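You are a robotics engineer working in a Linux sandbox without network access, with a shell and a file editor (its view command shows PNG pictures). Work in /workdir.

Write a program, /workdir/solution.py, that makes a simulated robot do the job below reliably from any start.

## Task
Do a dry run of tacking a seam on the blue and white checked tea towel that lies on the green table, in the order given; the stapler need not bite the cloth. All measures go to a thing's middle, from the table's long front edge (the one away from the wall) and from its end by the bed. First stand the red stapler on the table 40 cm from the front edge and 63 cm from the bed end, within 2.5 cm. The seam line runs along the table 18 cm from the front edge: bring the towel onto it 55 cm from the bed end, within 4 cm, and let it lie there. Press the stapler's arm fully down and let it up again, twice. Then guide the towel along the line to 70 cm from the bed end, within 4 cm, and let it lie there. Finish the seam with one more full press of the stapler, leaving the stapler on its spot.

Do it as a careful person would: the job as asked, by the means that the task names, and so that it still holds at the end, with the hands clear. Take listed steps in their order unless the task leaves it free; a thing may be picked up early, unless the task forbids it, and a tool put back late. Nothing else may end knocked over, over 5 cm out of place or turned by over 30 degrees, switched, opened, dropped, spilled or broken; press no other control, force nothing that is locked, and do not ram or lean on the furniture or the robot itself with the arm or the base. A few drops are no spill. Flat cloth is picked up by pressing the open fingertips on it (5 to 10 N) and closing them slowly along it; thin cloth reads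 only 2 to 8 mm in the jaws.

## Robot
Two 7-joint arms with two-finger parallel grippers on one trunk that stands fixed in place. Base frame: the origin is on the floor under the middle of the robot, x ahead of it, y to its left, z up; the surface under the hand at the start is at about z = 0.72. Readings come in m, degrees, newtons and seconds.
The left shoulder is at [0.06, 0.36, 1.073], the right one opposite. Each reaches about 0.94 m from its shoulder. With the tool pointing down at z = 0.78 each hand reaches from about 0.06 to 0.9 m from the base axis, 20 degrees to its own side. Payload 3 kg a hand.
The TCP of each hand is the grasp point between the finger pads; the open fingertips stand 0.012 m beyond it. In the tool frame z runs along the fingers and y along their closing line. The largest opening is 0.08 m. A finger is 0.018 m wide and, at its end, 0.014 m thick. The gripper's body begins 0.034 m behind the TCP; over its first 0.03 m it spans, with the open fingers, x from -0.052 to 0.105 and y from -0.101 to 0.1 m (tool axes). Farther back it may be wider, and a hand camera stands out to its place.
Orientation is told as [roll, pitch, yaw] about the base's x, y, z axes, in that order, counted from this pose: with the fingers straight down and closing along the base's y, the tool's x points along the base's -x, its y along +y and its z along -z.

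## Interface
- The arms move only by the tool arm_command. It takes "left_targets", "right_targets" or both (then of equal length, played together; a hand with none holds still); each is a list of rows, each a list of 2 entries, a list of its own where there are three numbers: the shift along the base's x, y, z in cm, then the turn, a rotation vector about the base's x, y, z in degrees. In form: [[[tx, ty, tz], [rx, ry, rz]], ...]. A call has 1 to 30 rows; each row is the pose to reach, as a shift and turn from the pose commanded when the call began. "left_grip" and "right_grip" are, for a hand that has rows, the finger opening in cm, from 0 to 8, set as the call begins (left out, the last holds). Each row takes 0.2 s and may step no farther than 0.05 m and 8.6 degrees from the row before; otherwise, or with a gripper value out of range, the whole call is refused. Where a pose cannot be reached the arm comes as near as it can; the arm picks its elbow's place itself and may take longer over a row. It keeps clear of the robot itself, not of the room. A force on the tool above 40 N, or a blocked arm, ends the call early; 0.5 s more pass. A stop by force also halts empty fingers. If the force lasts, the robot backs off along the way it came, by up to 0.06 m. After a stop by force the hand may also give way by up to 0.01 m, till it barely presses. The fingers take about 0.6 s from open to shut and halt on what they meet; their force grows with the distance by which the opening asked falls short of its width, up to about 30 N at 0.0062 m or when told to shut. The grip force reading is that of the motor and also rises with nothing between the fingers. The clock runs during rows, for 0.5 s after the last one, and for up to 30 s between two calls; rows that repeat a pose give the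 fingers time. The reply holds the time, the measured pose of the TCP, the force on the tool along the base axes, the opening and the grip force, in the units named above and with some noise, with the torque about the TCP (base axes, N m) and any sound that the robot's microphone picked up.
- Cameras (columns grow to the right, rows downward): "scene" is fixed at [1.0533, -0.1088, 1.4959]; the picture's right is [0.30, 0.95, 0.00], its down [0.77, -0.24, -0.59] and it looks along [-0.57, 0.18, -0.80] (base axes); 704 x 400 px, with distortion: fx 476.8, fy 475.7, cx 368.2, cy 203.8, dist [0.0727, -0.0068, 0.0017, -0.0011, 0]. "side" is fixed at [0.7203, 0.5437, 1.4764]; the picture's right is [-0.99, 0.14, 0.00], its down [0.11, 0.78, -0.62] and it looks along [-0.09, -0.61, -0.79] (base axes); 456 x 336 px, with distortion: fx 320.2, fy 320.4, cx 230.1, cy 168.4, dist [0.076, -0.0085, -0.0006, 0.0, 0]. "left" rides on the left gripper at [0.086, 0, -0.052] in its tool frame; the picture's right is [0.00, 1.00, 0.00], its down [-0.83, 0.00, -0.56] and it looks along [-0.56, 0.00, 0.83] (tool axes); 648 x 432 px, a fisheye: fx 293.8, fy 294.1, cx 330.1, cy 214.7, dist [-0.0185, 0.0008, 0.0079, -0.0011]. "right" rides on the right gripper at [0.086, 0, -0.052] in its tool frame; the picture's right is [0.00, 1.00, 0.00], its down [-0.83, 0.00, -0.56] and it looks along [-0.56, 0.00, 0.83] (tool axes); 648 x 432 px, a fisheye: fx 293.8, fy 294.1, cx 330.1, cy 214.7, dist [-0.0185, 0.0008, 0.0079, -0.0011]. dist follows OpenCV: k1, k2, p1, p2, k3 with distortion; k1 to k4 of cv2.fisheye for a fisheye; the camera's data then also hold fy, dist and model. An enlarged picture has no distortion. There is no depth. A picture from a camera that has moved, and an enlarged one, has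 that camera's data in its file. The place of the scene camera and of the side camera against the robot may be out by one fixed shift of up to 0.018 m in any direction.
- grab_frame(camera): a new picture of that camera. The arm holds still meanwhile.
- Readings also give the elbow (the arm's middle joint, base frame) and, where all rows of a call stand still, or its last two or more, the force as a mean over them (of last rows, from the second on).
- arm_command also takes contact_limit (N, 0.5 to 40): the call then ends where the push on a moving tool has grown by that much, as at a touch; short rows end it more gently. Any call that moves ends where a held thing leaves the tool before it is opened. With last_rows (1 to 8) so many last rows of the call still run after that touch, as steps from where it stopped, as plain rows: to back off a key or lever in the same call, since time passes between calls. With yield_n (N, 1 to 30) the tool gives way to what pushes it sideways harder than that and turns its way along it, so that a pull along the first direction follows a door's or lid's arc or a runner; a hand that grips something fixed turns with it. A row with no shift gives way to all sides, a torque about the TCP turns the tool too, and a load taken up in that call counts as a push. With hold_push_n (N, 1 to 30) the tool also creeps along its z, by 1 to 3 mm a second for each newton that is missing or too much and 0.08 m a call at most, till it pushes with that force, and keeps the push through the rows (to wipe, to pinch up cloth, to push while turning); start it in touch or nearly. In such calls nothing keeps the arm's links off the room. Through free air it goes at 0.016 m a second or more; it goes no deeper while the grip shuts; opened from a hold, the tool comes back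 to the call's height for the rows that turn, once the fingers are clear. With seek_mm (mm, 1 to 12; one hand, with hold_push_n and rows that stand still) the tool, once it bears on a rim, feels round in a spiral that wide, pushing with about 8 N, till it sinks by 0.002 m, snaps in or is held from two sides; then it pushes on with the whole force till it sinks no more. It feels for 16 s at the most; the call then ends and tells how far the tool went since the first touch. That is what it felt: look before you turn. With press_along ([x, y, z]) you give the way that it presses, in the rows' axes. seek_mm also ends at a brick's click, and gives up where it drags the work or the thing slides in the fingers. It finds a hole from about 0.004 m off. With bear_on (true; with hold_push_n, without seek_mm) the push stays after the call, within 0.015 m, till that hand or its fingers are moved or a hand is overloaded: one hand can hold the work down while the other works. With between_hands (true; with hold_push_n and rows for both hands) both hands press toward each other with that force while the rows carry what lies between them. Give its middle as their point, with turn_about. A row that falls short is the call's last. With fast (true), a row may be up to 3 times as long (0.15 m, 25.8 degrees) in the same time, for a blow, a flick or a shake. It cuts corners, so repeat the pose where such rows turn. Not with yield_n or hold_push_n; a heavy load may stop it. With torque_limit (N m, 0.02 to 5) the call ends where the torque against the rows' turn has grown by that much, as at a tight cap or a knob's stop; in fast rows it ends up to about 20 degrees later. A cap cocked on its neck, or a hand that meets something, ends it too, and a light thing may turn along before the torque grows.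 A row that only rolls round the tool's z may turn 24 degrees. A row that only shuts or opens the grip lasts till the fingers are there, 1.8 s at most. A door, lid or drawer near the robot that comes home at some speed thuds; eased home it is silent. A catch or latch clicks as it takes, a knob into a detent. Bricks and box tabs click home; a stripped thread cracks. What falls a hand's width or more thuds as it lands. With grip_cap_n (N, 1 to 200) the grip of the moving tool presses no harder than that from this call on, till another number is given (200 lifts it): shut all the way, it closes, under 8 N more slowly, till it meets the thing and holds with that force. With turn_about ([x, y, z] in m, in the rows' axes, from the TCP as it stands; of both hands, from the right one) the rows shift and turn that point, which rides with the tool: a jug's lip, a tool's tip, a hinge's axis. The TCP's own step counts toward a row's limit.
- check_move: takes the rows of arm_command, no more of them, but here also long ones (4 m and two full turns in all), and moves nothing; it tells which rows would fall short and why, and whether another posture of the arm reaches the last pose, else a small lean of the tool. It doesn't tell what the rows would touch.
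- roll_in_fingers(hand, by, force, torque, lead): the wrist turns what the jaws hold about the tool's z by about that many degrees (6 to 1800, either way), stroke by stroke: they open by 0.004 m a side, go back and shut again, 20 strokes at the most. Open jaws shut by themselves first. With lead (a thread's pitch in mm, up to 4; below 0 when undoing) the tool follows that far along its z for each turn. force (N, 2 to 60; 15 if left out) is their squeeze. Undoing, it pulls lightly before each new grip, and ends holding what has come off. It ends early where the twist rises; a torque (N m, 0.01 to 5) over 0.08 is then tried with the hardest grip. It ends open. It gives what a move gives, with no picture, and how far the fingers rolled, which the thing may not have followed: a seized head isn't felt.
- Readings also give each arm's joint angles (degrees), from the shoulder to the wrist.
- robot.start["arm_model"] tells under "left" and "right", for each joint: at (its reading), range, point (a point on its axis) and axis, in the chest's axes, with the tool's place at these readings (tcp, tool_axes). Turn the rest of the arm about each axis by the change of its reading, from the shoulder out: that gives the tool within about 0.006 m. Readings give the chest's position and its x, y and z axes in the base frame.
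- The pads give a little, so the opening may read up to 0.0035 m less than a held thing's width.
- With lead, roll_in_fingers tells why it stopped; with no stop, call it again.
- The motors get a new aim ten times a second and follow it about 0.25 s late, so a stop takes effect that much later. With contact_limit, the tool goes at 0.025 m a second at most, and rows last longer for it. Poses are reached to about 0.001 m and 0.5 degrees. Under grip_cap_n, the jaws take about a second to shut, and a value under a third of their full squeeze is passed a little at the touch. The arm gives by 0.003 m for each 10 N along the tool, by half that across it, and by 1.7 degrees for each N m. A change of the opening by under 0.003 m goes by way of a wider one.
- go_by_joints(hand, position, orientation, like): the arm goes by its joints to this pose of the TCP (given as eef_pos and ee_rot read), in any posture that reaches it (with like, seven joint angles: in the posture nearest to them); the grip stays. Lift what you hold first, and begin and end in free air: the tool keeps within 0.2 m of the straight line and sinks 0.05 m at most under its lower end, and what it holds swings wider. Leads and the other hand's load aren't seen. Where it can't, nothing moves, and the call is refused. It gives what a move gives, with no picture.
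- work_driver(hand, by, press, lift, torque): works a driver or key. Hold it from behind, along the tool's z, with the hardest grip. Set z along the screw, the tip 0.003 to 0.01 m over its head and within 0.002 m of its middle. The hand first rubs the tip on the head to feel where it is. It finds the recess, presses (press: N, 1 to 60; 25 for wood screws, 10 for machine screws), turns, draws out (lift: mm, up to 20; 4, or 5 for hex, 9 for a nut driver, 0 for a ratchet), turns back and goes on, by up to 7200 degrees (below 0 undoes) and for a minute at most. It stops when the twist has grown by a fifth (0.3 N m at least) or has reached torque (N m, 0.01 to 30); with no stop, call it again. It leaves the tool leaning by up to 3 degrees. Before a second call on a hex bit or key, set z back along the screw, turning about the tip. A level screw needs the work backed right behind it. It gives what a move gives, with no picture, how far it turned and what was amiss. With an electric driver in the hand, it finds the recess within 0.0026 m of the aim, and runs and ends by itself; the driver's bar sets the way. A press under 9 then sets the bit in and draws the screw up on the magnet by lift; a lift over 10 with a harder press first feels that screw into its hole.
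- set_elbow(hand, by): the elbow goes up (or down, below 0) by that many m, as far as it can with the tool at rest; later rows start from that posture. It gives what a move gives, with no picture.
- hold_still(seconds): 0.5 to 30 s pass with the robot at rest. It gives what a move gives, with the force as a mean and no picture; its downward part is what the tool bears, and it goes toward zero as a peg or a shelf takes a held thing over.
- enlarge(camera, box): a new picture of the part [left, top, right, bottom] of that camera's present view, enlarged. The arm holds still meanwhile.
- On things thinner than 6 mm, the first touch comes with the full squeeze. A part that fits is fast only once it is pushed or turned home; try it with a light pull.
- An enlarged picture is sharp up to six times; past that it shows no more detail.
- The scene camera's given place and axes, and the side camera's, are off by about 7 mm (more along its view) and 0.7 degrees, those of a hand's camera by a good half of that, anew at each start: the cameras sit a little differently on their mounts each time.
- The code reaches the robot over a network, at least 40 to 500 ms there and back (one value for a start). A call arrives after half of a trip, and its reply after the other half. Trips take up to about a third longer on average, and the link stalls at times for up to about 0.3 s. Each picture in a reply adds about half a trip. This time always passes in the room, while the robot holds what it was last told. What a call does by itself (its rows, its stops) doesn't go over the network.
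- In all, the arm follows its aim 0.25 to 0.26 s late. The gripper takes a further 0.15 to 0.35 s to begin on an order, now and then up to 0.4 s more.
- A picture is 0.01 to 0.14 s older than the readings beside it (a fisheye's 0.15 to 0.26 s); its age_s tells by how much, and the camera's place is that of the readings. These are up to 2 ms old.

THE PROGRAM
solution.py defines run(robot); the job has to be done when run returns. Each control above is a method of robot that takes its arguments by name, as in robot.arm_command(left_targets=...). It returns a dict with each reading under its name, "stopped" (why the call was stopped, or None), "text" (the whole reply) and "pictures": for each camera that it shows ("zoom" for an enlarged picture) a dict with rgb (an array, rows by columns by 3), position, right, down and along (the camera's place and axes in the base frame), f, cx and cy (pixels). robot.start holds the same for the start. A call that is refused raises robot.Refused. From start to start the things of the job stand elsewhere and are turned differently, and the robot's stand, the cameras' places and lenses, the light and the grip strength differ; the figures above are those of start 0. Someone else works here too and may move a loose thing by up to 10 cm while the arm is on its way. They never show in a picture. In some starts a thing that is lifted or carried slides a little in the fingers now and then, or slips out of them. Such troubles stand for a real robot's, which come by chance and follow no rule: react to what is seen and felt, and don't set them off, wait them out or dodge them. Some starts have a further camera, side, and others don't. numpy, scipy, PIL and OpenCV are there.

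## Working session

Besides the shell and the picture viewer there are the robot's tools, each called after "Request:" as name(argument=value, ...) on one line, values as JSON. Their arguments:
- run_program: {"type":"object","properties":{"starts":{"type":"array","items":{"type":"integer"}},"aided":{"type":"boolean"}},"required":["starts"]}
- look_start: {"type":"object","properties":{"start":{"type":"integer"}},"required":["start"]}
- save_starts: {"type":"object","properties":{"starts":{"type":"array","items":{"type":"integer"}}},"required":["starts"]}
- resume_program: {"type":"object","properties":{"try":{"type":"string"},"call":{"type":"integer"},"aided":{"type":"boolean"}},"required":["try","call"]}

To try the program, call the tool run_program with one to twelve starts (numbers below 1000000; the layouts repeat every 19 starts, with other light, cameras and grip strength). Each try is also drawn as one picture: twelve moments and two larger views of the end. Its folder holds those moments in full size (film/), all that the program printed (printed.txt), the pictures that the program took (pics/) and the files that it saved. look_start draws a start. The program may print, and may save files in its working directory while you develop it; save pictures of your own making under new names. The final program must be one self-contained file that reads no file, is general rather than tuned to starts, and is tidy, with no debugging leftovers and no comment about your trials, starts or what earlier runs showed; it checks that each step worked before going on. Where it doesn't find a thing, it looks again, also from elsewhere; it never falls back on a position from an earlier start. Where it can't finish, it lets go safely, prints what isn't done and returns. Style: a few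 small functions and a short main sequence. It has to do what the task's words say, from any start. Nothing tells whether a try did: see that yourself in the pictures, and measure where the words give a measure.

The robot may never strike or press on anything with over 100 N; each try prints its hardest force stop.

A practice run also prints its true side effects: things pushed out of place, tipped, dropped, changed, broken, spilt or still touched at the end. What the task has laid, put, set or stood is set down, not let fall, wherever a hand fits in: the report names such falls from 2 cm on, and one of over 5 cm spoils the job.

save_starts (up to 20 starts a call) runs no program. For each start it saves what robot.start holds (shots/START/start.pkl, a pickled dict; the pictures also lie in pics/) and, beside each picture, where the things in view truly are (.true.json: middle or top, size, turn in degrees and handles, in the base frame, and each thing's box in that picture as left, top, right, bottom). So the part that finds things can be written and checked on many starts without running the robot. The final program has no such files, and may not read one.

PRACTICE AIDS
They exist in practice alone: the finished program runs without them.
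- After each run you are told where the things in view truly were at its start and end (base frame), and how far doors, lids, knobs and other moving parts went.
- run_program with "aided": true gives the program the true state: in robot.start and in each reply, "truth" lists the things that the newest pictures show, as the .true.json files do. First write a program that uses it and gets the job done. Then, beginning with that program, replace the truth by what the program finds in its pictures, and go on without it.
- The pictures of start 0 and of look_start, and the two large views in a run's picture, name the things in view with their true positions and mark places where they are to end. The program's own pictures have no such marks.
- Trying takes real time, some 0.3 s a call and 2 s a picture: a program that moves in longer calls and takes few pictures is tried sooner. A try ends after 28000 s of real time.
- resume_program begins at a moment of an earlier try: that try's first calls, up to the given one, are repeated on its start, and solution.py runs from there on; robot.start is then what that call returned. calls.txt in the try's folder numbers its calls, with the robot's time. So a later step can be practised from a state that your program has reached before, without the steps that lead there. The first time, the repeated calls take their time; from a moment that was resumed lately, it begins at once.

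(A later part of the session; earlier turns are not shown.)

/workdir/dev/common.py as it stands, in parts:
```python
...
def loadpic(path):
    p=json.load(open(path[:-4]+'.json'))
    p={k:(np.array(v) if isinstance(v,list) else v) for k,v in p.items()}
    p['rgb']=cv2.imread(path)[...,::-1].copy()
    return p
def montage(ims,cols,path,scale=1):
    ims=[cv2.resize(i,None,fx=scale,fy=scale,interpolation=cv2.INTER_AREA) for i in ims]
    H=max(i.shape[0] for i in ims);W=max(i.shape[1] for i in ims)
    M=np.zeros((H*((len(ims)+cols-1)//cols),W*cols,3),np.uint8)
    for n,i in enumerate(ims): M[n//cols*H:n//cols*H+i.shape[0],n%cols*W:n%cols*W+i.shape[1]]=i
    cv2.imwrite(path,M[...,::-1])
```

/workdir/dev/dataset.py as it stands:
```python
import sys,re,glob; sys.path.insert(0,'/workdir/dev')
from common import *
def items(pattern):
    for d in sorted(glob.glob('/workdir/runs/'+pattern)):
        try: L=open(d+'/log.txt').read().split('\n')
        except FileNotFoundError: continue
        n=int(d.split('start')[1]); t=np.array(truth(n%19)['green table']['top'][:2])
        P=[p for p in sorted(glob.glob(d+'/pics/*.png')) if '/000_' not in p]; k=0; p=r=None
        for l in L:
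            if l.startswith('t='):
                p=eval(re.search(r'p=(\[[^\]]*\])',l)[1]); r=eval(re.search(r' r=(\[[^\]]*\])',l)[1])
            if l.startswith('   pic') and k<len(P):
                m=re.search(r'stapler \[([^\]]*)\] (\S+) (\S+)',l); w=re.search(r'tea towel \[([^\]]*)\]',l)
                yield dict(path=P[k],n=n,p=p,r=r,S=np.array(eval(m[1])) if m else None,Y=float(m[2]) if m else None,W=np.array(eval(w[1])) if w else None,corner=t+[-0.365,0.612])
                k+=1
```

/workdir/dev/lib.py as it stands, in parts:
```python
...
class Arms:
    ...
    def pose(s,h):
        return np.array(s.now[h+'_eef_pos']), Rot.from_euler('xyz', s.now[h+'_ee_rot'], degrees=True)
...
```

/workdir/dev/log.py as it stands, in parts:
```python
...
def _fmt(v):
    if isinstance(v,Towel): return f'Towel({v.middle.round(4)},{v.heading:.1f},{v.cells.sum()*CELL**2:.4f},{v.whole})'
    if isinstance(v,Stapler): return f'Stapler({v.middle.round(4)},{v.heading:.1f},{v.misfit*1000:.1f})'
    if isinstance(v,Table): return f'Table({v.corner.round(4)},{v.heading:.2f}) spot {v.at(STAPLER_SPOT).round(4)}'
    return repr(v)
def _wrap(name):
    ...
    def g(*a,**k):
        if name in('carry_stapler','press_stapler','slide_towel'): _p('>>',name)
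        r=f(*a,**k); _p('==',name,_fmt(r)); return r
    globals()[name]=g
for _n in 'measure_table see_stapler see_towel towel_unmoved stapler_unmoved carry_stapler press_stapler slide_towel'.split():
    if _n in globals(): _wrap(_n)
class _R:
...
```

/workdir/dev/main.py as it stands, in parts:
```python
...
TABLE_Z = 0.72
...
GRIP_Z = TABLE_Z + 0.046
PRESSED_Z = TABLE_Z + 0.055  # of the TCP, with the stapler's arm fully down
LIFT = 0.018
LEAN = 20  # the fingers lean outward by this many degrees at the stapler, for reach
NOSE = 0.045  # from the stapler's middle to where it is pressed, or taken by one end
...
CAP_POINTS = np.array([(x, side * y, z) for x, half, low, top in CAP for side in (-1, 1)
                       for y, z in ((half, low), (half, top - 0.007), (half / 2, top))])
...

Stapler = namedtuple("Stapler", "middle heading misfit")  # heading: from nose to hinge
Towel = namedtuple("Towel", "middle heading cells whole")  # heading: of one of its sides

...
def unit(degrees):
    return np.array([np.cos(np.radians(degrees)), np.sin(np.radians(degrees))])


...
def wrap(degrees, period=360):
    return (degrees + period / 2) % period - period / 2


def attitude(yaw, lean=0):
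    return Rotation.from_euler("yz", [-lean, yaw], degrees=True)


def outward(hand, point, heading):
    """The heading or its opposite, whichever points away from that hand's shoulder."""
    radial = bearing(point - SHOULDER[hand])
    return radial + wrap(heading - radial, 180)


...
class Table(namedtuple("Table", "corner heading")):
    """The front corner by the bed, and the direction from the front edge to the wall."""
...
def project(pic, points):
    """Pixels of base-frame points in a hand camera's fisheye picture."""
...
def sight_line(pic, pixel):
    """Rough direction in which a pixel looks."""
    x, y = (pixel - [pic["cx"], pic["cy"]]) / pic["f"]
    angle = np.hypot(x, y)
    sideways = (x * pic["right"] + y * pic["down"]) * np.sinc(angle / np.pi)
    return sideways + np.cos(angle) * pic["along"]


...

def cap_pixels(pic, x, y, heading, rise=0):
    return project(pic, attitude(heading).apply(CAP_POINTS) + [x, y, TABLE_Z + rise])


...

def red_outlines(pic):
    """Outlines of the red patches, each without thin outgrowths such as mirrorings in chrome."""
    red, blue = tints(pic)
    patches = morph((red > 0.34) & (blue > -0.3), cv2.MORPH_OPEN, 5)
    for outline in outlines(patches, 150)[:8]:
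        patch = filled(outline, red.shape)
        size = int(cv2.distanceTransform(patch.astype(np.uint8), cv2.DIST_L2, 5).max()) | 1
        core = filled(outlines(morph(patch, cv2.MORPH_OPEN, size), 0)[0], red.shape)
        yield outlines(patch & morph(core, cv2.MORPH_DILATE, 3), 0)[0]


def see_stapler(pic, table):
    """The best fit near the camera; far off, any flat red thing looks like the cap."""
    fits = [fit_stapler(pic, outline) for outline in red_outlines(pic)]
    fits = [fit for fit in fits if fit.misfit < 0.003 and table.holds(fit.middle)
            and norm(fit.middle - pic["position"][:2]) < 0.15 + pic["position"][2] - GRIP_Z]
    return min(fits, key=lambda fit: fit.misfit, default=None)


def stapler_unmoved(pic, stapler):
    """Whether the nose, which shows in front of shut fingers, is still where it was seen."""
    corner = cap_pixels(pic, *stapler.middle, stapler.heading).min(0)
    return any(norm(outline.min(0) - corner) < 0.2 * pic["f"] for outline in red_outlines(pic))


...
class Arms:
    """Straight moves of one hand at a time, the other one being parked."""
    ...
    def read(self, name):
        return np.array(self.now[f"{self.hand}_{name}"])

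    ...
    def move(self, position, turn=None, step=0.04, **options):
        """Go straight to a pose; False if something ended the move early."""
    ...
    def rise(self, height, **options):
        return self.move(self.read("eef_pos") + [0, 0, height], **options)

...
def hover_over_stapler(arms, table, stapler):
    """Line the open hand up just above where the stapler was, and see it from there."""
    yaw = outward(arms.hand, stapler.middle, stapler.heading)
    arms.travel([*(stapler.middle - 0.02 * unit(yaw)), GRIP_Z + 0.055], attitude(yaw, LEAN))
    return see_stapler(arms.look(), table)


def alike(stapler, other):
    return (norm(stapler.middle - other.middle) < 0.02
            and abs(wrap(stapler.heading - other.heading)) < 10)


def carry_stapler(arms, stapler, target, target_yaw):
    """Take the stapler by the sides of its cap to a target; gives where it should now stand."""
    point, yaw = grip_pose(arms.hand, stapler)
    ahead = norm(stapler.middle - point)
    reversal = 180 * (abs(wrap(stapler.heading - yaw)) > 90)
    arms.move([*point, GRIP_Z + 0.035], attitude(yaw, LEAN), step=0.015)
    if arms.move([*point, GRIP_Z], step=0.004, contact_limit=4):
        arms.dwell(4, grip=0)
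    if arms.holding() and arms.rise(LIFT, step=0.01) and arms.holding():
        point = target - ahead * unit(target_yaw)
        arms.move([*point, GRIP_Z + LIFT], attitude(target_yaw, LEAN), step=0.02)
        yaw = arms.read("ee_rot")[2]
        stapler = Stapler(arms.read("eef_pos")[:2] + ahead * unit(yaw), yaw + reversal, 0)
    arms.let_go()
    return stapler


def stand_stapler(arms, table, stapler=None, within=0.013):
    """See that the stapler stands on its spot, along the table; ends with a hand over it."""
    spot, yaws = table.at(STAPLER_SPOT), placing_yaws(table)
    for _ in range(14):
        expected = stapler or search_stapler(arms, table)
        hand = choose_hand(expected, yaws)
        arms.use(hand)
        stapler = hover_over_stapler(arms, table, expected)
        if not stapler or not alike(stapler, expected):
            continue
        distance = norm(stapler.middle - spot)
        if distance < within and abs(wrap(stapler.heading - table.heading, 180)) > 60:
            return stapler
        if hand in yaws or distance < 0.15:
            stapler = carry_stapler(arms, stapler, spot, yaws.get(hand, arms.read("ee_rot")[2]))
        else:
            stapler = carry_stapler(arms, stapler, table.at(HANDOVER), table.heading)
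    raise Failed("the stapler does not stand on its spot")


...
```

Request:
run_program(starts=[2007,2008,2009,2010,2011,2012,2013,2014,2015,2016])

```text
start 2007: the program ran to its end; ended at 169 s after 92 calls; force stops 0; side effects: none; picture: runs/015_start2007/film.png
truly, at the start (base frame, m): stapler middle [0.457, 0.138, 0.736], turned 0.0 degrees; green table top [0.716, 0.086, 0.72], turned -90.0 degrees; tea towel middle [0.56, 0.392, 0.723], its own corners [[0.393, 0.506, 0.721], [0.395, 0.501, 0.723], [0.402, 0.502, 0.724], [0.406, 0.502, 0.726]], 26% lying open; stapler arm middle [0.458, 0.138, 0.761], turned to -0.0 degrees (shut 0.0, open 9.0); index card middle [0.665, -0.114, 0.72], turned -88.0 degrees; ink pad middle [0.75, -0.264, 0.728], turned -90.0 degrees; index card middle [0.758, -0.119, 0.72], turned -94.0 degrees; rubber stamp middle [0.835, -0.124, 0.759], turned -82.0 degrees; plastic basket middle [0.965, -0.174, 0.769], turned -88.0 degrees
truly, at the end (base frame, m): stapler middle [0.757, 0.069, 0.736], turned -85.0 degrees; green table top [0.716, 0.086, 0.72], turned -90.0 degrees; tea towel middle [0.525, 0.005, 0.723], its own corners [[0.359, 0.119, 0.721], [0.361, 0.115, 0.723], [0.367, 0.116, 0.724], [0.372, 0.116, 0.726]], 26% lying open; stapler arm middle [0.758, 0.067, 0.761], turned to -0.0 degrees (shut 0.0, open 9.0)
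truly, parts that move: stapler arm turns from 0 (shut) to 9 (open) degrees: -0 at the start, -0 to 9 on the way, -0 at the end; front half of issue eighteen turns from 0 (shut) to 178 (open) degrees: -0 at the start, -0 to -0 on the way, -0 at the end; front half of issue sixteen turns from 0 (shut) to 178 (open) degrees: -0 at the start, -0 to -0 on the way, -0 at the end; front half of issue seventeen turns from 0 (shut) to 178 (open) degrees: -0 at the start, -0 to -0 on the way, -0 at the end; front half of issue fifteen turns from 0 (shut) to 178 (open) degrees: -0 at the start, -0 to -0 on the way, -0 at the end; front half of issue fourteen turns from 0 (shut) to 178 (open) degrees: -0 at the start, -0 to -0 on the way, -0 at the end

start 2008: the program ran to its end; ended at 159 s after 84 calls; force stops 0; side effects: none; picture: runs/015_start2008/film.png
truly, at the start (base frame, m): stapler middle [0.659, 0.026, 0.736], turned 0.0 degrees; green table top [0.667, 0.136, 0.72], turned -90.0 degrees; tea towel middle [0.51, 0.442, 0.723], its own corners [[0.343, 0.556, 0.721], [0.345, 0.551, 0.723], [0.352, 0.552, 0.724], [0.356, 0.552, 0.726]], 26% lying open; stapler arm middle [0.66, 0.026, 0.761], turned to -0.0 degrees (shut 0.0, open 9.0); index card middle [0.615, -0.069, 0.72], turned -88.0 degrees; ink pad middle [0.7, -0.219, 0.728], turned -90.0 degrees; index card middle [0.708, -0.074, 0.72], turned -94.0 degrees; rubber stamp middle [0.785, -0.079, 0.759], turned -82.0 degrees; plastic basket middle [0.915, -0.129, 0.769], turned -88.0 degrees; front half of issue eighteen middle [0.9, 0.295, 0.724], turned to -0.0 degrees (shut 0.0, open 178.0); magazine middle [0.9, 0.295, 0.721], turned -87.0 degrees
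truly, at the end (base frame, m): stapler middle [0.704, 0.127, 0.736], turned -86.0 degrees; green table top [0.667, 0.136, 0.72], turned -90.0 degrees; tea towel middle [0.48, 0.05, 0.723], its own corners [[0.314, 0.164, 0.721], [0.316, 0.16, 0.723], [0.322, 0.161, 0.724], [0.327, 0.161, 0.726]], 27% lying open; stapler arm middle [0.704, 0.126, 0.761], turned to -0.0 degrees (shut 0.0, open 9.0)
truly, parts that move: stapler arm turns from 0 (shut) to 9 (open) degrees: -0 at the start, -0 to 9 on the way, -0 at the end; front half of issue eighteen turns from 0 (shut) to 178 (open) degrees: -0 at the start, -0 to -0 on the way, -0 at the end; front half of issue sixteen turns from 0 (shut) to 178 (open) degrees: -0 at the start, -0 to -0 on the way, -0 at the end; front half of issue seventeen turns from 0 (shut) to 178 (open) degrees: -0 at the start, -0 to -0 on the way, -0 at the end; front half of issue fifteen turns from 0 (shut) to 178 (open) degrees: -0 at the start, -0 to -0 on the way, -0 at the end; front half of issue fourteen turns from 0 (shut) to 178 (open) degrees: -0 at the start, -0 to -0 on the way, -0 at the end

start 2009: the program ran to its end; ended at 180 s after 102 calls; force stops 1, the hardest at 40 N; side effects: none; picture: runs/015_start2009/film.png
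truly, at the start (base frame, m): stapler middle [0.463, -0.406, 0.736], turned 0.0 degrees; green table top [0.717, 0.085, 0.72], turned -90.0 degrees; tea towel middle [0.56, 0.392, 0.723], its own corners [[0.393, 0.506, 0.721], [0.395, 0.501, 0.723], [0.402, 0.502, 0.724], [0.406, 0.502, 0.726]], 26% lying open; stapler arm middle [0.464, -0.406, 0.761], turned to -0.0 degrees (shut 0.0, open 9.0); index card middle [0.665, -0.262, 0.72], turned -88.0 degrees; ink pad middle [0.75, -0.412, 0.728], turned -90.0 degrees; index card middle [0.758, -0.267, 0.72], turned -94.0 degrees; rubber stamp middle [0.835, -0.272, 0.759], turned -82.0 degrees
truly, at the end (base frame, m): stapler middle [0.754, 0.074, 0.736], turned 78.0 degrees; green table top [0.717, 0.085, 0.72], turned -90.0 degrees; tea towel middle [0.529, 0.006, 0.723], its own corners [[0.364, 0.122, 0.721], [0.366, 0.117, 0.723], [0.373, 0.119, 0.724], [0.377, 0.118, 0.726]], 26% lying open; stapler arm middle [0.754, 0.076, 0.761], turned to -0.0 degrees (shut 0.0, open 9.0)
truly, parts that move: stapler arm turns from 0 (shut) to 9 (open) degrees: -0 at the start, -0 to 9 on the way, -0 at the end; front half of issue eighteen turns from 0 (shut) to 178 (open) degrees: -0 at the start, -0 to -0 on the way, -0 at the end; front half of issue sixteen turns from 0 (shut) to 178 (open) degrees: -0 at the start, -0 to -0 on the way, -0 at the end; front half of issue seventeen turns from 0 (shut) to 178 (open) degrees: -0 at the start, -0 to -0 on the way, -0 at the end; front half of issue fifteen turns from 0 (shut) to 178 (open) degrees: -0 at the start, -0 to -0 on the way, -0 at the end; front half of issue fourteen turns from 0 (shut) to 178 (open) degrees: -0 at the start, -0 to -0 on the way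, -0 at the end

start 2010: the program ran to its end; ended at 216 s after 122 calls; force stops 0; side effects: none; picture: runs/015_start2010/film.png
truly, at the start (base frame, m): stapler middle [0.526, -0.23, 0.736], turned 0.0 degrees; green table top [0.767, 0.085, 0.72], turned -90.0 degrees; tea towel middle [0.61, 0.392, 0.723], its own corners [[0.443, 0.506, 0.721], [0.445, 0.501, 0.723], [0.452, 0.502, 0.724], [0.456, 0.502, 0.726]], 26% lying open; stapler arm middle [0.527, -0.23, 0.761], turned to -0.0 degrees (shut 0.0, open 9.0); ink pad middle [0.8, -0.283, 0.728], turned -90.0 degrees; index card middle [0.715, -0.133, 0.72], turned -88.0 degrees; index card middle [0.808, -0.138, 0.72], turned -94.0 degrees; rubber stamp middle [0.885, -0.143, 0.759], turned -82.0 degrees
truly, at the end (base frame, m): stapler middle [0.803, 0.073, 0.736], turned -89.0 degrees; green table top [0.767, 0.085, 0.72], turned -90.0 degrees; tea towel middle [0.581, 0.004, 0.723], its own corners [[0.415, 0.119, 0.721], [0.417, 0.114, 0.723], [0.424, 0.115, 0.724], [0.428, 0.115, 0.726]], 26% lying open; stapler arm middle [0.803, 0.071, 0.761], turned to -0.0 degrees (shut 0.0, open 9.0)
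truly, parts that move: stapler arm turns from 0 (shut) to 9 (open) degrees: -0 at the start, -0 to 9 on the way, -0 at the end; front half of issue eighteen turns from 0 (shut) to 178 (open) degrees: -0 at the start, -0 to -0 on the way, -0 at the end; front half of issue sixteen turns from 0 (shut) to 178 (open) degrees: -0 at the start, -0 to -0 on the way, -0 at the end; front half of issue seventeen turns from 0 (shut) to 178 (open) degrees: -0 at the start, -0 to -0 on the way, -0 at the end; front half of issue fifteen turns from 0 (shut) to 178 (open) degrees: -0 at the start, -0 to -0 on the way, -0 at the end; front half of issue fourteen turns from 0 (shut) to 178 (open) degrees: -0 at the start, -0 to -0 on the way, -0 at the end

start 2011: the program ran to its end; ended at 198 s after 106 calls; force stops 0; side effects: none; picture: runs/015_start2011/film.png
truly, at the start (base frame, m): stapler middle [0.435, -0.455, 0.736], turned 0.0 degrees; green table top [0.716, 0.086, 0.72], turned -90.0 degrees; tea towel middle [0.56, 0.392, 0.723], its own corners [[0.393, 0.506, 0.721], [0.395, 0.501, 0.723], [0.402, 0.502, 0.724], [0.406, 0.502, 0.726]], 26% lying open; stapler arm middle [0.436, -0.455, 0.761], turned to -0.0 degrees (shut 0.0, open 9.0); index card middle [0.635, -0.31, 0.72], turned -88.0 degrees; index card middle [0.728, -0.315, 0.72], turned -94.0 degrees; rubber stamp middle [0.805, -0.32, 0.759], turned -82.0 degrees; ink pad middle [0.72, -0.46, 0.728], turned -90.0 degrees
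truly, at the end (base frame, m): stapler middle [0.753, 0.074, 0.736], turned 85.0 degrees; green table top [0.716, 0.086, 0.72], turned -90.0 degrees; tea towel middle [0.527, 0.005, 0.723], its own corners [[0.36, 0.118, 0.721], [0.362, 0.113, 0.723], [0.368, 0.114, 0.724], [0.373, 0.114, 0.726]], 26% lying open; stapler arm middle [0.754, 0.075, 0.761], turned to -0.0 degrees (shut 0.0, open 9.0)
truly, parts that move: stapler arm turns from 0 (shut) to 9 (open) degrees: -0 at the start, -0 to 9 on the way, -0 at the end; front half of issue eighteen turns from 0 (shut) to 178 (open) degrees: -0 at the start, -0 to -0 on the way, -0 at the end; front half of issue sixteen turns from 0 (shut) to 178 (open) degrees: -0 at the start, -0 to -0 on the way, -0 at the end; front half of issue seventeen turns from 0 (shut) to 178 (open) degrees: -0 at the start, -0 to -0 on the way, -0 at the end; front half of issue fifteen turns from 0 (shut) to 178 (open) degrees: -0 at the start, -0 to -0 on the way, -0 at the end; front half of issue fourteen turns from 0 (shut) to 178 (open) degrees: -0 at the start, -0 to -0 on the way, -0 at the end

start 2012: the program ran to its end; ended at 149 s after 87 calls; force stops 0; side effects: none; picture: runs/015_start2012/film.png
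truly, at the start (base frame, m): stapler middle [0.705, 0.115, 0.736], turned 0.0 degrees; green table top [0.767, 0.086, 0.72], turned -90.0 degrees; tea towel middle [0.61, 0.392, 0.723], its own corners [[0.443, 0.506, 0.721], [0.445, 0.501, 0.723], [0.452, 0.502, 0.724], [0.456, 0.502, 0.726]], 26% lying open; stapler arm middle [0.706, 0.115, 0.761], turned to -0.0 degrees (shut 0.0, open 9.0); index card middle [0.715, -0.125, 0.72], turned -88.0 degrees; ink pad middle [0.8, -0.275, 0.728], turned -90.0 degrees; index card middle [0.808, -0.13, 0.72], turned -94.0 degrees; rubber stamp middle [0.885, -0.135, 0.759], turned -82.0 degrees
truly, at the end (base frame, m): stapler middle [0.798, 0.07, 0.736], turned -85.0 degrees; green table top [0.767, 0.086, 0.72], turned -90.0 degrees; tea towel middle [0.578, 0.007, 0.723], its own corners [[0.412, 0.122, 0.721], [0.414, 0.117, 0.723], [0.421, 0.118, 0.724], [0.425, 0.118, 0.726]], 26% lying open; stapler arm middle [0.798, 0.069, 0.761], turned to -0.0 degrees (shut 0.0, open 9.0)
truly, parts that move: stapler arm turns from 0 (shut) to 9 (open) degrees: -0 at the start, -0 to 9 on the way, -0 at the end; front half of issue eighteen turns from 0 (shut) to 178 (open) degrees: -0 at the start, -0 to -0 on the way, -0 at the end; front half of issue sixteen turns from 0 (shut) to 178 (open) degrees: -0 at the start, -0 to -0 on the way, -0 at the end; front half of issue seventeen turns from 0 (shut) to 178 (open) degrees: -0 at the start, -0 to -0 on the way, -0 at the end; front half of issue fifteen turns from 0 (shut) to 178 (open) degrees: -0 at the start, -0 to -0 on the way, -0 at the end; front half of issue fourteen turns from 0 (shut) to 178 (open) degrees: -0 at the start, -0 to -0 on the way, -0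 at the end

start 2013: the program ran to its end; ended at 165 s after 93 calls; force stops 0; side effects: none; picture: runs/015_start2013/film.png
truly, at the start (base frame, m): stapler middle [0.45, -0.091, 0.736], turned 0.0 degrees; green table top [0.667, 0.135, 0.72], turned -90.0 degrees; tea towel middle [0.51, 0.442, 0.723], its own corners [[0.343, 0.556, 0.721], [0.345, 0.551, 0.723], [0.352, 0.552, 0.724], [0.356, 0.552, 0.726]], 26% lying open; stapler arm middle [0.451, -0.091, 0.761], turned to -0.0 degrees (shut 0.0, open 9.0); index card middle [0.615, -0.215, 0.72], turned -88.0 degrees; index card middle [0.708, -0.22, 0.72], turned -94.0 degrees; rubber stamp middle [0.785, -0.225, 0.759], turned -82.0 degrees; ink pad middle [0.7, -0.365, 0.728], turned -90.0 degrees
truly, at the end (base frame, m): stapler middle [0.702, 0.125, 0.736], turned 85.0 degrees; green table top [0.667, 0.135, 0.72], turned -90.0 degrees; tea towel middle [0.476, 0.055, 0.723], its own corners [[0.309, 0.169, 0.721], [0.311, 0.164, 0.723], [0.318, 0.165, 0.724], [0.322, 0.165, 0.726]], 26% lying open; stapler arm middle [0.702, 0.126, 0.761], turned to -0.0 degrees (shut 0.0, open 9.0)
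truly, parts that move: stapler arm turns from 0 (shut) to 9 (open) degrees: -0 at the start, -0 to 9 on the way, -0 at the end; front half of issue eighteen turns from 0 (shut) to 178 (open) degrees: -0 at the start, -0 to -0 on the way, -0 at the end; front half of issue sixteen turns from 0 (shut) to 178 (open) degrees: -0 at the start, -0 to -0 on the way, -0 at the end; front half of issue seventeen turns from 0 (shut) to 178 (open) degrees: -0 at the start, -0 to -0 on the way, -0 at the end; front half of issue fifteen turns from 0 (shut) to 178 (open) degrees: -0 at the start, -0 to -0 on the way, -0 at the end; front half of issue fourteen turns from 0 (shut) to 178 (open) degrees: -0 at the start, -0 to -0 on the way, -0 at the end

start 2014: the program ran to its end; ended at 92 s after 52 calls; force stops 0; side effects: stapler tipped; picture: runs/015_start2014/film.png
truly, at the start (base frame, m): stapler middle [0.708, -0.157, 0.736], turned 0.0 degrees; green table top [0.767, 0.035, 0.72], turned -90.0 degrees; tea towel middle [0.61, 0.342, 0.723], its own corners [[0.443, 0.456, 0.721], [0.445, 0.451, 0.723], [0.452, 0.452, 0.724], [0.456, 0.452, 0.726]], 26% lying open; stapler arm middle [0.709, -0.157, 0.761], turned to -0.0 degrees (shut 0.0, open 9.0); index card middle [0.715, -0.274, 0.72], turned -88.0 degrees; index card middle [0.808, -0.279, 0.72], turned -94.0 degrees
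truly, at the end (base frame, m): stapler middle [0.782, 0.035, 0.739], turned -56.0 degrees; green table top [0.767, 0.035, 0.72], turned -90.0 degrees; tea towel middle [0.61, 0.342, 0.723], its own corners [[0.443, 0.456, 0.721], [0.445, 0.451, 0.723], [0.452, 0.452, 0.724], [0.456, 0.452, 0.726]], 26% lying open; stapler arm middle [0.803, 0.048, 0.738], turned to -0.0 degrees (shut 0.0, open 9.0)
truly, parts that move: stapler arm turns from 0 (shut) to 9 (open) degrees: -0 at the start, -0 to 0.1 on the way, -0 at the end; front half of issue eighteen turns from 0 (shut) to 178 (open) degrees: -0 at the start, -0 to -0 on the way, -0 at the end; front half of issue sixteen turns from 0 (shut) to 178 (open) degrees: -0 at the start, -0 to -0 on the way, -0 at the end; front half of issue seventeen turns from 0 (shut) to 178 (open) degrees: -0 at the start, -0 to -0 on the way, -0 at the end; front half of issue fifteen turns from 0 (shut) to 178 (open) degrees: -0 at the start, -0 to -0 on the way, -0 at the end; front half of issue fourteen turns from 0 (shut) to 178 (open) degrees: -0 at the start, -0 to -0 on the way, -0 at the end
Stopped: no standing stapler was seen. Not done: stand the stapler on its spot; bring the towel onto the seam line; press twice; guide the towel along the line; press once more; check the result.

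start 2015: the program ran to its end; ended at 161 s after 90 calls; force stops 0; side effects: none; picture: runs/015_start2015/film.png
truly, at the start (base frame, m): stapler middle [0.459, -0.118, 0.736], turned 0.0 degrees; green table top [0.716, 0.036, 0.72], turned -90.0 degrees; tea towel middle [0.56, 0.342, 0.723], its own corners [[0.393, 0.456, 0.721], [0.395, 0.451, 0.723], [0.402, 0.452, 0.724], [0.406, 0.452, 0.726]], 26% lying open; stapler arm middle [0.46, -0.118, 0.761], turned to -0.0 degrees (shut 0.0, open 9.0); index card middle [0.565, -0.36, 0.72], turned -88.0 degrees; index card middle [0.658, -0.365, 0.72], turned -94.0 degrees; rubber stamp middle [0.735, -0.37, 0.759], turned -82.0 degrees; ink pad middle [0.65, -0.51, 0.728], turned -90.0 degrees; plastic basket middle [0.865, -0.42, 0.769], turned -88.0 degrees
truly, at the end (base frame, m): stapler middle [0.751, 0.018, 0.736], turned 85.0 degrees; green table top [0.716, 0.036, 0.72], turned -90.0 degrees; tea towel middle [0.524, -0.044, 0.723], its own corners [[0.358, 0.071, 0.721], [0.36, 0.066, 0.723], [0.367, 0.067, 0.724], [0.371, 0.067, 0.726]], 26% lying open; stapler arm middle [0.752, 0.02, 0.761], turned to -0.0 degrees (shut 0.0, open 9.0); index card middle [0.565, -0.36, 0.72], turned -88.0 degrees; ink pad middle [0.65, -0.51, 0.728], turned -90.0 degrees
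truly, parts that move: stapler arm turns from 0 (shut) to 9 (open) degrees: -0 at the start, -0 to 9 on the way, -0 at the end; front half of issue eighteen turns from 0 (shut) to 178 (open) degrees: -0 at the start, -0 to -0 on the way, -0 at the end; front half of issue sixteen turns from 0 (shut) to 178 (open) degrees: -0 at the start, -0 to -0 on the way, -0 at the end; front half of issue seventeen turns from 0 (shut) to 178 (open) degrees: -0 at the start, -0 to -0 on the way, -0 at the end; front half of issue fifteen turns from 0 (shut) to 178 (open) degrees: -0 at the start, -0 to -0 on the way, -0 at the end; front half of issue fourteen turns from 0 (shut) to 178 (open) degrees: -0 at the start, -0 to -0 on the way, -0 at the end

start 2016: the program ran to its end; ended at 320 s after 205 calls; force stops 0; side effects: stapler tipped; picture: runs/015_start2016/film.png
truly, at the start (base frame, m): stapler middle [0.54, -0.118, 0.736], turned 0.0 degrees; green table top [0.717, 0.135, 0.72], turned -90.0 degrees; tea towel middle [0.56, 0.442, 0.723], its own corners [[0.393, 0.556, 0.721], [0.395, 0.551, 0.723], [0.402, 0.552, 0.724], [0.406, 0.552, 0.726]], 26% lying open; stapler arm middle [0.541, -0.118, 0.761], turned to -0.0 degrees (shut 0.0, open 9.0); index card middle [0.704, -0.26, 0.72], turned -88.0 degrees; index card middle [0.797, -0.265, 0.72], turned -94.0 degrees; rubber stamp middle [0.874, -0.27, 0.759], turned -82.0 degrees; ink pad middle [0.789, -0.41, 0.728], turned -90.0 degrees; plastic basket middle [1.004, -0.32, 0.769], turned -88.0 degrees
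truly, at the end (base frame, m): stapler middle [0.623, -0.022, 0.739], turned -18.0 degrees; green table top [0.717, 0.135, 0.72], turned -90.0 degrees; tea towel middle [0.56, 0.442, 0.723], its own corners [[0.393, 0.556, 0.721], [0.395, 0.551, 0.723], [0.402, 0.552, 0.724], [0.406, 0.552, 0.726]], 26% lying open; stapler arm middle [0.632, 0.001, 0.738], turned to -0.0 degrees (shut 0.0, open 9.0); index card middle [0.704, -0.26, 0.72], turned -88.0 degrees; index card middle [0.797, -0.265, 0.72], turned -94.0 degrees; rubber stamp middle [0.874, -0.27, 0.759], turned -82.0 degrees
truly, parts that move: stapler arm turns from 0 (shut) to 9 (open) degrees: -0 at the start, -0 to -0 on the way, -0 at the end; front half of issue eighteen turns from 0 (shut) to 178 (open) degrees: -0 at the start, -0 to -0 on the way, -0 at the end
Stopped: the stapler does not stand on its spot. Not done: stand the stapler on its spot; bring the towel onto the seam line; press twice; guide the towel along the line; press once more; check the result.
```

```bash
cd /workdir && for n in 2014 2016 2009; do echo $n; sed -n 11,36p runs/015_start$n/calls.txt | sed 's/ s arm_command/a/; s/ s grab_frame/PIC/' | tr '\n' ';'; echo; ls runs/015_start$n/pics | grep png | head -16 | tr '\n' ' '; echo; done; ls runs/015_start2014/film; python3 - <<'E'
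import sys; sys.path.insert(0,'dev')
from common import *
P=lambda n:[p for p in sorted(glob.glob(f'runs/015_start{n}/pics/*.png')) if '/000_' not in p]
a,b=P(2014),P(2016)
sel=a[5:8]+b[4:7]; print(sel)
montage([np.clip(loadpic(p)['rgb'][:340,70:580]*1.4,0,255).astype(np.uint8) for p in sel],3,'/tmp/m.png',0.85)
E
```

```text
2014
11 19.2a;12 21.0a;13 21.1PIC;14 22.4a;15 24.8a;16 26.8a;17 27.8a;18 30.8a;19 33.8a;20 35.6a;21 36.8a;22 37.8a;23 41.4a;24 45.5a;25 46.5a;26 46.6PIC;27 48.1a;28 51.2a;29 53.2a;30 54.2a;31 57.2a;32 58.8a;33 60.0a;34 61.5a;35 61.6PIC;36 63.5a;
000_left.png 000_right.png 000_scene.png 000_side.png 003_left.png 006_left.png 008_left.png 012_right.png 016_right.png 033_left.png 044_left.png 050_right.png 054_left.png 056_left.png 060_right.png 064_left.png 
2016
11 18.2a;12 18.3PIC;13 19.7a;14 22.1a;15 24.4a;16 25.4a;17 28.0a;18 29.9a;19 31.1a;20 31.9a;21 32.0PIC;22 33.3a;23 33.4PIC;24 34.6a;25 37.1a;26 37.2PIC;27 39.8a;28 39.9PIC;29 42.6a;30 42.8PIC;31 46.8a;32 49.2a;33 49.4PIC;34 51.9a;35 54.3a;36 54.4PIC;
000_left.png 000_right.png 000_scene.png 000_side.png 004_left.png 006_left.png 009_left.png 011_left.png 015_left.png 026_left.png 028_left.png 032_left.png 034_left.png 037_left.png 041_right.png 045_left.png 
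2009
11 21.1a;12 23.3a;13 23.3PIC;14 24.4a;15 26.8a;16 28.6a;17 29.5a;18 35.5a;19 37.6a;20 38.8a;21 39.6a;22 39.6PIC;23 40.6a;24 40.7PIC;25 41.8a;26 44.1a;27 46.3a;28 47.3a;29 48.8a;30 51.9a;31 53.7a;32 54.8a;33 55.6a;34 55.7PIC;35 56.7a;36 60.9a;
000_left.png 000_right.png 000_scene.png 000_side.png 003_left.png 006_left.png 008_left.png 012_right.png 016_right.png 027_right.png 030_right.png 042_right.png 047_left.png 050_left.png 052_left.png 060_left.png 
00_0s.png
01_6s.png
02_19s.png
03_25s.png
04_31s.png
05_46s.png
06_51s.png
07_63s.png
08_70s.png
09_76s.png
10_88s.png
11_92s.png
['runs/015_start2014/pics/033_left.png', 'runs/015_start2014/pics/044_left.png', 'runs/015_start2014/pics/050_right.png', 'runs/015_start2016/pics/015_left.png', 'runs/015_start2016/pics/026_left.png', 'runs/015_start2016/pics/028_left.png']
```

View /tmp/m.png

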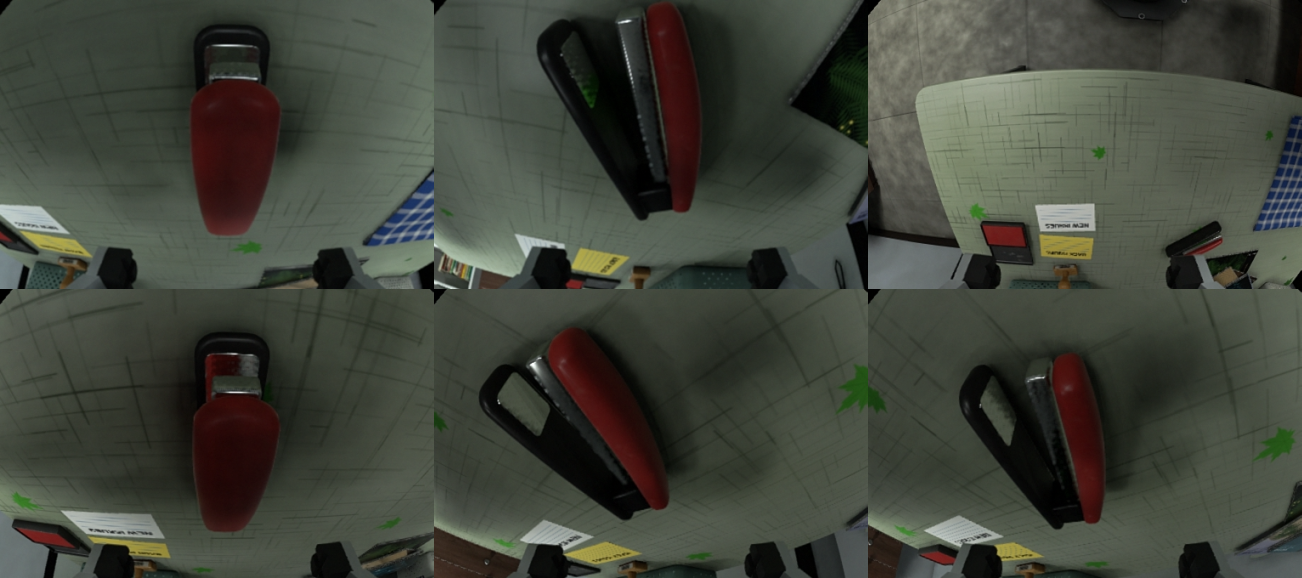

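```bash
cd /workdir && cp solution.py dev/main_v2.py && cat > solution.py <<'E'
def run(robot):
    print(" | ".join(l for l in robot.start["text"].split("\n") if not l.startswith("chest") and "torque" not in l and "elbow" not in l))
E
grep -m1 "out of reach" runs/012_start14/log.txt | cut -c1-330
```

```text
t=32.2 r n=28 {} p=[0.6099, -0.1605, 0.7833] r=[0.3, -20.3, 44.0] F=[-0.4, 1.0, -3.1] o=0.0355 g=28.9 J=[164, -57, -130, 99, 118, -33, -160]  ['right hand out of reach, approached as far as the arm can: row 15 (row 15: joint 1, 6 at its end (1 is at the shoulder); short by 0.009 m and 1.0 degrees)']
```

Request:
resume_program(try="015_start2009", call=18)

```text
start 2009: the program ran to its end; ended at 35 s after 0 calls; force stops 1, the hardest at 40 N; side effects: stapler arm is still touched; picture: runs/016_start2009/film.png
truly, at the start (base frame, m): stapler middle [0.463, -0.406, 0.736], turned 0.0 degrees; green table top [0.717, 0.085, 0.72], turned -90.0 degrees; tea towel middle [0.56, 0.392, 0.723], its own corners [[0.393, 0.506, 0.721], [0.395, 0.501, 0.723], [0.402, 0.502, 0.724], [0.406, 0.502, 0.726]], 26% lying open; stapler arm middle [0.464, -0.406, 0.761], turned to -0.0 degrees (shut 0.0, open 9.0); index card middle [0.665, -0.262, 0.72], turned -88.0 degrees; ink pad middle [0.75, -0.412, 0.728], turned -90.0 degrees; index card middle [0.758, -0.267, 0.72], turned -94.0 degrees; rubber stamp middle [0.835, -0.272, 0.759], turned -82.0 degrees
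truly, at the end (base frame, m): stapler middle [0.713, 0.001, 0.737], turned 64.0 degrees; green table top [0.717, 0.085, 0.72], turned -90.0 degrees; tea towel middle [0.56, 0.392, 0.723], its own corners [[0.393, 0.506, 0.721], [0.395, 0.501, 0.723], [0.402, 0.502, 0.724], [0.406, 0.502, 0.726]], 26% lying open; stapler arm middle [0.715, 0.002, 0.761], turned to 0.9 degrees (shut 0.0, open 9.0); index card middle [0.665, -0.262, 0.72], turned -88.0 degrees; index card middle [0.758, -0.267, 0.72], turned -94.0 degrees; front half of issue eighteen middle [0.95, 0.245, 0.724], turned to -0.0 degrees (shut 0.0, open 178.0); magazine middle [0.95, 0.245, 0.721], turned -87.0 degrees; rubber stamp middle [0.835, -0.272, 0.759], turned -82.0 degrees; front half of issue sixteen middle [1.026, 0.215, 0.734], turned to -0.0 degrees (shut 0.0, open 178.0); magazine middle [1.026, 0.215, 0.731], turned -138.0 degrees; front half of issue seventeen middle [1.033, 0.264, 0.729], turned to -0.0 degrees (shut 0.0, open 178.0); magazine middle [1.033, 0.264, 0.726], turned -118.0 degrees; plastic basket middle [0.965, -0.322, 0.769], turned -88.0 degrees; front half of issue fifteen middle [1.066, 0.29, 0.739], turned to -0.0 degrees (shut 0.0, open 178.0); magazine middle [1.066, 0.29, 0.736], turned -143.0 degrees
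truly, parts that move: stapler arm turns from 0 (shut) to 9 (open) degrees: -0 at the start, -0 to 0.9 on the way, 0.9 at the end; front half of issue eighteen turns from 0 (shut) to 178 (open) degrees: -0 at the start, -0 to -0 on the way, -0 at the end; front half of issue sixteen turns from 0 (shut) to 178 (open) degrees: -0 at the start, -0 to -0 on the way, -0 at the end; front half of issue seventeen turns from 0 (shut) to 178 (open) degrees: -0 at the start, -0 to -0 on the way, -0 at the end; front half of issue fifteen turns from 0 (shut) to 178 (open) degrees: -0 at the start, -0 to -0 on the way, -0 at the end
t: 35.5 | left_eef_pos: [0.4024, 0.4993, 1.0788] | left_ee_rot: [0.0, 0.1, -0.3] | left_ft_force: [0.1, -0.7, 0.2] | left_opening: 0.0798 | left_grasp_force: 0.0 | left_joint angles: [3.3, -34.9, -23.1, 148.4, -14.3, 65.1, -10.2] | right_eef_pos: [0.7245, 0.0316, 0.7862] | right_ee_rot: [0.0, -19.7, 70.8] | right_ft_force: [-0.3, 0.0, 1.5] | right_opening: 0.0 | right_grasp_force: 2.4 | right_joint angles: [45.7, 59.4, -22.4, 76.6, 51.0, 40.0, -72.7] | right joints allow a turn about the tool's z of: [190.0, -180.0] | stops so far: 1, the hardest at 40 N | stopped in row 27 (right hand): the force on the tool passed its limit at 40 N (the readings are from after the stop); the commanded pose is now the measured one
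```

Request:
resume_program(try="015_start2016", call=17)

```text
start 2016: the program ran to its end; ended at 28 s after 0 calls; force stops 0; side effects: stapler tipped; picture: runs/017_start2016/film.png
truly, at the start (base frame, m): stapler middle [0.54, -0.118, 0.736], turned 0.0 degrees; green table top [0.717, 0.135, 0.72], turned -90.0 degrees; tea towel middle [0.56, 0.442, 0.723], its own corners [[0.393, 0.556, 0.721], [0.395, 0.551, 0.723], [0.402, 0.552, 0.724], [0.406, 0.552, 0.726]], 26% lying open; stapler arm middle [0.541, -0.118, 0.761], turned to -0.0 degrees (shut 0.0, open 9.0); index card middle [0.704, -0.26, 0.72], turned -88.0 degrees; index card middle [0.797, -0.265, 0.72], turned -94.0 degrees; rubber stamp middle [0.874, -0.27, 0.759], turned -82.0 degrees; ink pad middle [0.789, -0.41, 0.728], turned -90.0 degrees; plastic basket middle [1.004, -0.32, 0.769], turned -88.0 degrees
truly, at the end (base frame, m): stapler middle [0.623, -0.022, 0.739], turned -18.0 degrees; green table top [0.717, 0.135, 0.72], turned -90.0 degrees; tea towel middle [0.56, 0.442, 0.723], its own corners [[0.393, 0.556, 0.721], [0.395, 0.551, 0.723], [0.402, 0.552, 0.724], [0.406, 0.552, 0.726]], 26% lying open; stapler arm middle [0.632, 0.001, 0.738], turned to -0.0 degrees (shut 0.0, open 9.0); index card middle [0.704, -0.26, 0.72], turned -88.0 degrees; index card middle [0.797, -0.265, 0.72], turned -94.0 degrees; rubber stamp middle [0.874, -0.27, 0.759], turned -82.0 degrees; front half of issue eighteen middle [0.95, 0.295, 0.724], turned to -0.0 degrees (shut 0.0, open 178.0); magazine middle [0.95, 0.295, 0.721], turned -87.0 degrees; ink pad middle [0.789, -0.41, 0.728], turned -90.0 degrees
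truly, parts that move: stapler arm turns from 0 (shut) to 9 (open) degrees: -0 at the start, -0 to -0 on the way, -0 at the end; front half of issue eighteen turns from 0 (shut) to 178 (open) degrees: -0 at the start, -0 to -0 on the way, -0 at the end
t: 28.0 | left_eef_pos: [0.6537, 0.0071, 0.7845] | left_ee_rot: [0.3, -20.0, -44.4] | left_ft_force: [0.4, 1.8, -0.6] | left_opening: 0.0 | left_grasp_force: 24.2 | left_joint angles: [3.2, 49.0, 25.7, 103.7, -43.0, 15.7, 13.5] | right_eef_pos: [0.4008, -0.4969, 1.0804] | right_ee_rot: [0.0, 0.0, 0.0] | right_ft_force: [0.5, 1.6, 0.3] | right_opening: 0.08 | right_grasp_force: 0.0 | right_joint angles: [-5.9, -33.9, -14.8, 148.9, -9.0, 64.3, -14.4] | left joints allow a turn about the tool's z of: [230.0, -180.0] | stopped in row 11 (left hand): the held thing left the tool; the commanded pose is now the measured one
```

```bash
cd /workdir && python3 - <<'E'
s=open('dev/main.py').read()
def between(a,b,new):
    global s
    i=s.index(a); j=s.index(b,i) if b else len(s); s=s[:i]+new+s[j:]
def rep(a,b):
    global s
    assert s.count(a)==1,a; s=s.replace(a,b)
rep("LIFT = 0.018\n","LIFT = 0.036  # so that the fingers pass over a stapler that has slipped out of them\n")
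rep('Stapler = namedtuple("Stapler", "middle heading misfit")  # heading: from nose to hinge\n','# A stapler heads from nose to hinge; it is tipped to its left (1) or right (-1), or stands (0).\nStapler = namedtuple("Stapler", "middle heading tipped misfit", defaults=(0, 0))\n')
between('def cap_pixels','def red_outlines','''def cap_pixels(pic, tipped, x, y, heading, rise=0):
    along, across, up = CAP_POINTS.T
    if tipped:
        across, up = tipped * (up - 0.03), across + 0.018
    points = attitude(heading).apply(np.stack([along, across, up], -1))
    return project(pic, points + [x, y, TABLE_Z + rise])


def fit_stapler(pic, outline, tipped):
    """The place and heading at which the red cap best explains an outline."""
    directions = unit(np.arange(0, 360, 15))
    extent = (outline @ directions).max(0) + 0.5
    sight = sight_line(pic, outline.mean(0))
    distance = (GRIP_Z - pic["position"][2]) / min(sight[2], -0.1)
    guess = (pic["position"] + distance * sight)[:2]

    def misfit(pose):
        gaps = (cap_pixels(pic, tipped, *pose) @ directions).max(0) - extent
        return np.append(gaps * distance / pic["f"], 0.5 * pose[3])

    fits = [least_squares(misfit, [*guess, heading, 0], x_scale=[1, 1, 860, 1], max_nfev=20)
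            for heading in range(45, 360, 90)]
    best = min(fits, key=lambda fit: fit.cost)
    return Stapler(best.x[:2], wrap(best.x[2]), tipped, np.sqrt(np.mean(best.fun ** 2)))


''')
rep("    fits = [fit_stapler(pic, outline) for outline in red_outlines(pic)]\n","    fits = [fit_stapler(pic, outline, tipped)\n            for outline in red_outlines(pic) for tipped in (0, 1, -1)]\n")
rep("cap_pixels(pic, *stapler.middle, stapler.heading)","cap_pixels(pic, 0, *stapler.middle, stapler.heading)")
rep("yaw + reversal, 0)","yaw + reversal)")
open('dev/main.py','w').write(s)
E
cat > dev/t11.py <<'E'
import sys,time; sys.path.insert(0,'dev')
from dataset import *
import main as M
def show(p):
    pic=loadpic(p); t=time.time()
    for o in list(M.red_outlines(pic))[:3]:
        F=[M.fit_stapler(pic,o,k) for k in (0,1,-1)]
        if min(f.misfit for f in F)<0.003 and np.linalg.norm(F[0].middle-pic['position'][:2])<0.15+pic['position'][2]-M.GRIP_Z: print(p[9:],round(pic['position'][2],2),*[f'| {f.middle.round(3)} {f.heading:.0f} {f.misfit*1000:.1f}' for f in F],f'{time.time()-t:.2f}s')
P=lambda n:[p for p in sorted(glob.glob(f'runs/015_start{n}/pics/*.png')) if '/000_' not in p]
for p in P(2014)[3:]+P(2016)[3:16]: show(p)
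E
OMP_NUM_THREADS=1 python3 dev/t11.py
```

```text
start2014/pics/012_right.png 1.14 | [ 0.708 -0.163] 0 1.0 | [ 0.73 -0.17] 6 4.3 | [ 0.732 -0.147] -10 4.3 0.07s
start2014/pics/016_right.png 0.84 | [ 0.715 -0.16 ] -0 0.5 | [ 0.728 -0.172] 4 4.3 | [ 0.729 -0.148] -10 4.2 0.06s
start2014/pics/033_left.png 0.84 | [0.568 0.017] -0 0.4 | [0.582 0.029] -175 4.2 | [0.578 0.029] -10 4.1 0.06s
start2014/pics/044_left.png 0.84 | [0.811 0.043] 117 4.0 | [0.796 0.046] -56 0.8 | [0.798 0.043] 109 1.0 0.04s
start2014/pics/054_left.png 1.14 | [0.792 0.054] -54 3.6 | [0.832 0.052] 125 3.0 | [0.812 0.043] 110 3.0 0.10s
start2014/pics/056_left.png 1.14 | [0.81  0.051] -56 4.5 | [0.807 0.048] -55 2.7 | [0.808 0.044] 110 2.6 0.10s
start2014/pics/064_left.png 1.14 | [0.787 0.066] -59 4.0 | [0.794 0.045] -55 1.2 | [0.796 0.041] 109 0.9 0.04s
start2016/pics/011_left.png 1.14 | [ 0.535 -0.123] 1 0.9 | [ 0.545 -0.134] 9 3.9 | [ 0.549 -0.134] 174 3.8 0.04s
start2016/pics/015_left.png 0.84 | [ 0.54  -0.117] -0 0.6 | [ 0.559 -0.106] -177 4.6 | [ 0.554 -0.105] -9 4.5 0.06s
start2016/pics/026_left.png 0.84 | [0.629 0.007] -31 2.9 | [ 0.626 -0.008] -19 0.6 | [ 0.629 -0.009] 146 0.7 0.04s
start2016/pics/028_left.png 0.84 | [ 0.642 -0.004] 154 3.9 | [ 0.626 -0.008] -19 0.9 | [ 0.63 -0.01] 146 0.9 0.04s
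start2016/pics/032_left.png 1.14 | [ 0.616 -0.003] -17 3.6 | [ 0.628 -0.005] -17 2.0 | [ 0.63  -0.007] 148 1.9 0.09s
start2016/pics/034_left.png 1.14 | [0.613 0.013] -27 3.8 | [ 0.627 -0.01 ] -18 0.9 | [ 0.631 -0.012] 147 0.8 0.04s
start2016/pics/037_left.png 1.14 | [0.628 0.001] -25 3.9 | [ 0.626 -0.01 ] -18 0.9 | [ 0.629 -0.012] 147 1.1 0.04s
start2016/pics/041_right.png 1.14 | [0.629 0.007] -15 3.4 | [0.634 0.013] -18 2.9 | [0.642 0.03 ] -33 2.9 0.09s
start2016/pics/045_left.png 1.14 | [0.619 0.029] -34 2.7 | [ 0.626 -0.011] -19 0.8 | [ 0.631 -0.015] 146 0.7 0.04s
start2016/pics/049_left.png 0.84 | [ 0.643 -0.006] 153 3.6 | [ 0.627 -0.008] -19 0.7 | [ 0.631 -0.01 ] 146 0.6 0.04s
start2016/pics/052_left.png 1.14 | [ 0.618 -0.003] -18 3.6 | [ 0.631 -0.005] -17 2.1 | [ 0.632 -0.007] 148 1.9 0.09s
start2016/pics/055_left.png 1.14 | [0.612 0.014] -27 3.9 | [ 0.626 -0.009] -19 1.0 | [ 0.631 -0.011] 147 0.8 0.04s
start2016/pics/057_left.png 1.14 | [0.629 0.001] -25 3.9 | [ 0.627 -0.01 ] -18 0.9 | [ 0.63  -0.011] 147 1.1 0.03s
```

```bash
cd /workdir && python3 - <<'E'
s=open('dev/main.py').read()
def between(a,b,new):
    global s
    i=s.index(a); j=s.index(b,i) if b else len(s); s=s[:i]+new+s[j:]
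def rep(a,b):
    global s
    assert s.count(a)==1,a; s=s.replace(a,b)
rep('''def carry_stapler(''','''def right_stapler(arms, stapler):
    """Straddle a tipped stapler and roll it onto its base with the pad that meets its cap."""
    yaw = outward(arms.hand, stapler.middle, stapler.heading - 7 * stapler.tipped)
    point = stapler.middle - 0.015 * unit(yaw)
    to_base = unit(stapler.heading - 97 * stapler.tipped)
    arms.move([*point, GRIP_Z + 0.035], attitude(yaw, LEAN), step=0.015)
    arms.move([*point, TABLE_Z + 0.021], step=0.004, contact_limit=4)
    if arms.read("eef_pos")[2] < TABLE_Z + 0.032:
        for sideways, up in ((0.016, 0), (0.02, 0.028), (0.028, 0.017)):
            arms.move(arms.read("eef_pos") + [*(sideways * to_base), up], step=0.004)
    arms.rise(GRIP_Z + 0.055 - arms.read("eef_pos")[2], step=0.015)


def carry_stapler(''')
rep('''        if not stapler or not alike(stapler, expected):
            continue
''','''        if stapler and stapler.tipped:
            right_stapler(arms, stapler)
        if not stapler or stapler.tipped or not alike(stapler, expected):
            continue
''')
open('dev/main.py','w').write(s)
l=open('dev/log.py').read()
l=l.replace("{v.heading:.1f},{v.misfit*1000:.1f})","{v.heading:.1f},{v.misfit*1000:.1f},T{v.tipped})").replace("if name in('carry_stapler',","if name in('right_stapler','carry_stapler',").replace("carry_stapler press_stapler","right_stapler carry_stapler press_stapler")
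open('dev/log.py','w').write(l)
E
cat > dev/exp.py <<'E'

def run(robot):
    arms=Arms(_R(robot)); arms.hand='left'; table=Table(np.array([0.352,0.747]),0)
    st=Stapler(arms.read('eef_pos')[:2],arms.read('ee_rot')[2])
    for _ in range(3):
        st=hover_over_stapler(arms,table,st)
        if not st or not st.tipped: break
        right_stapler(arms,st)
E
cat dev/main.py dev/log.py dev/exp.py > solution.py
```

```text
(no output)
```

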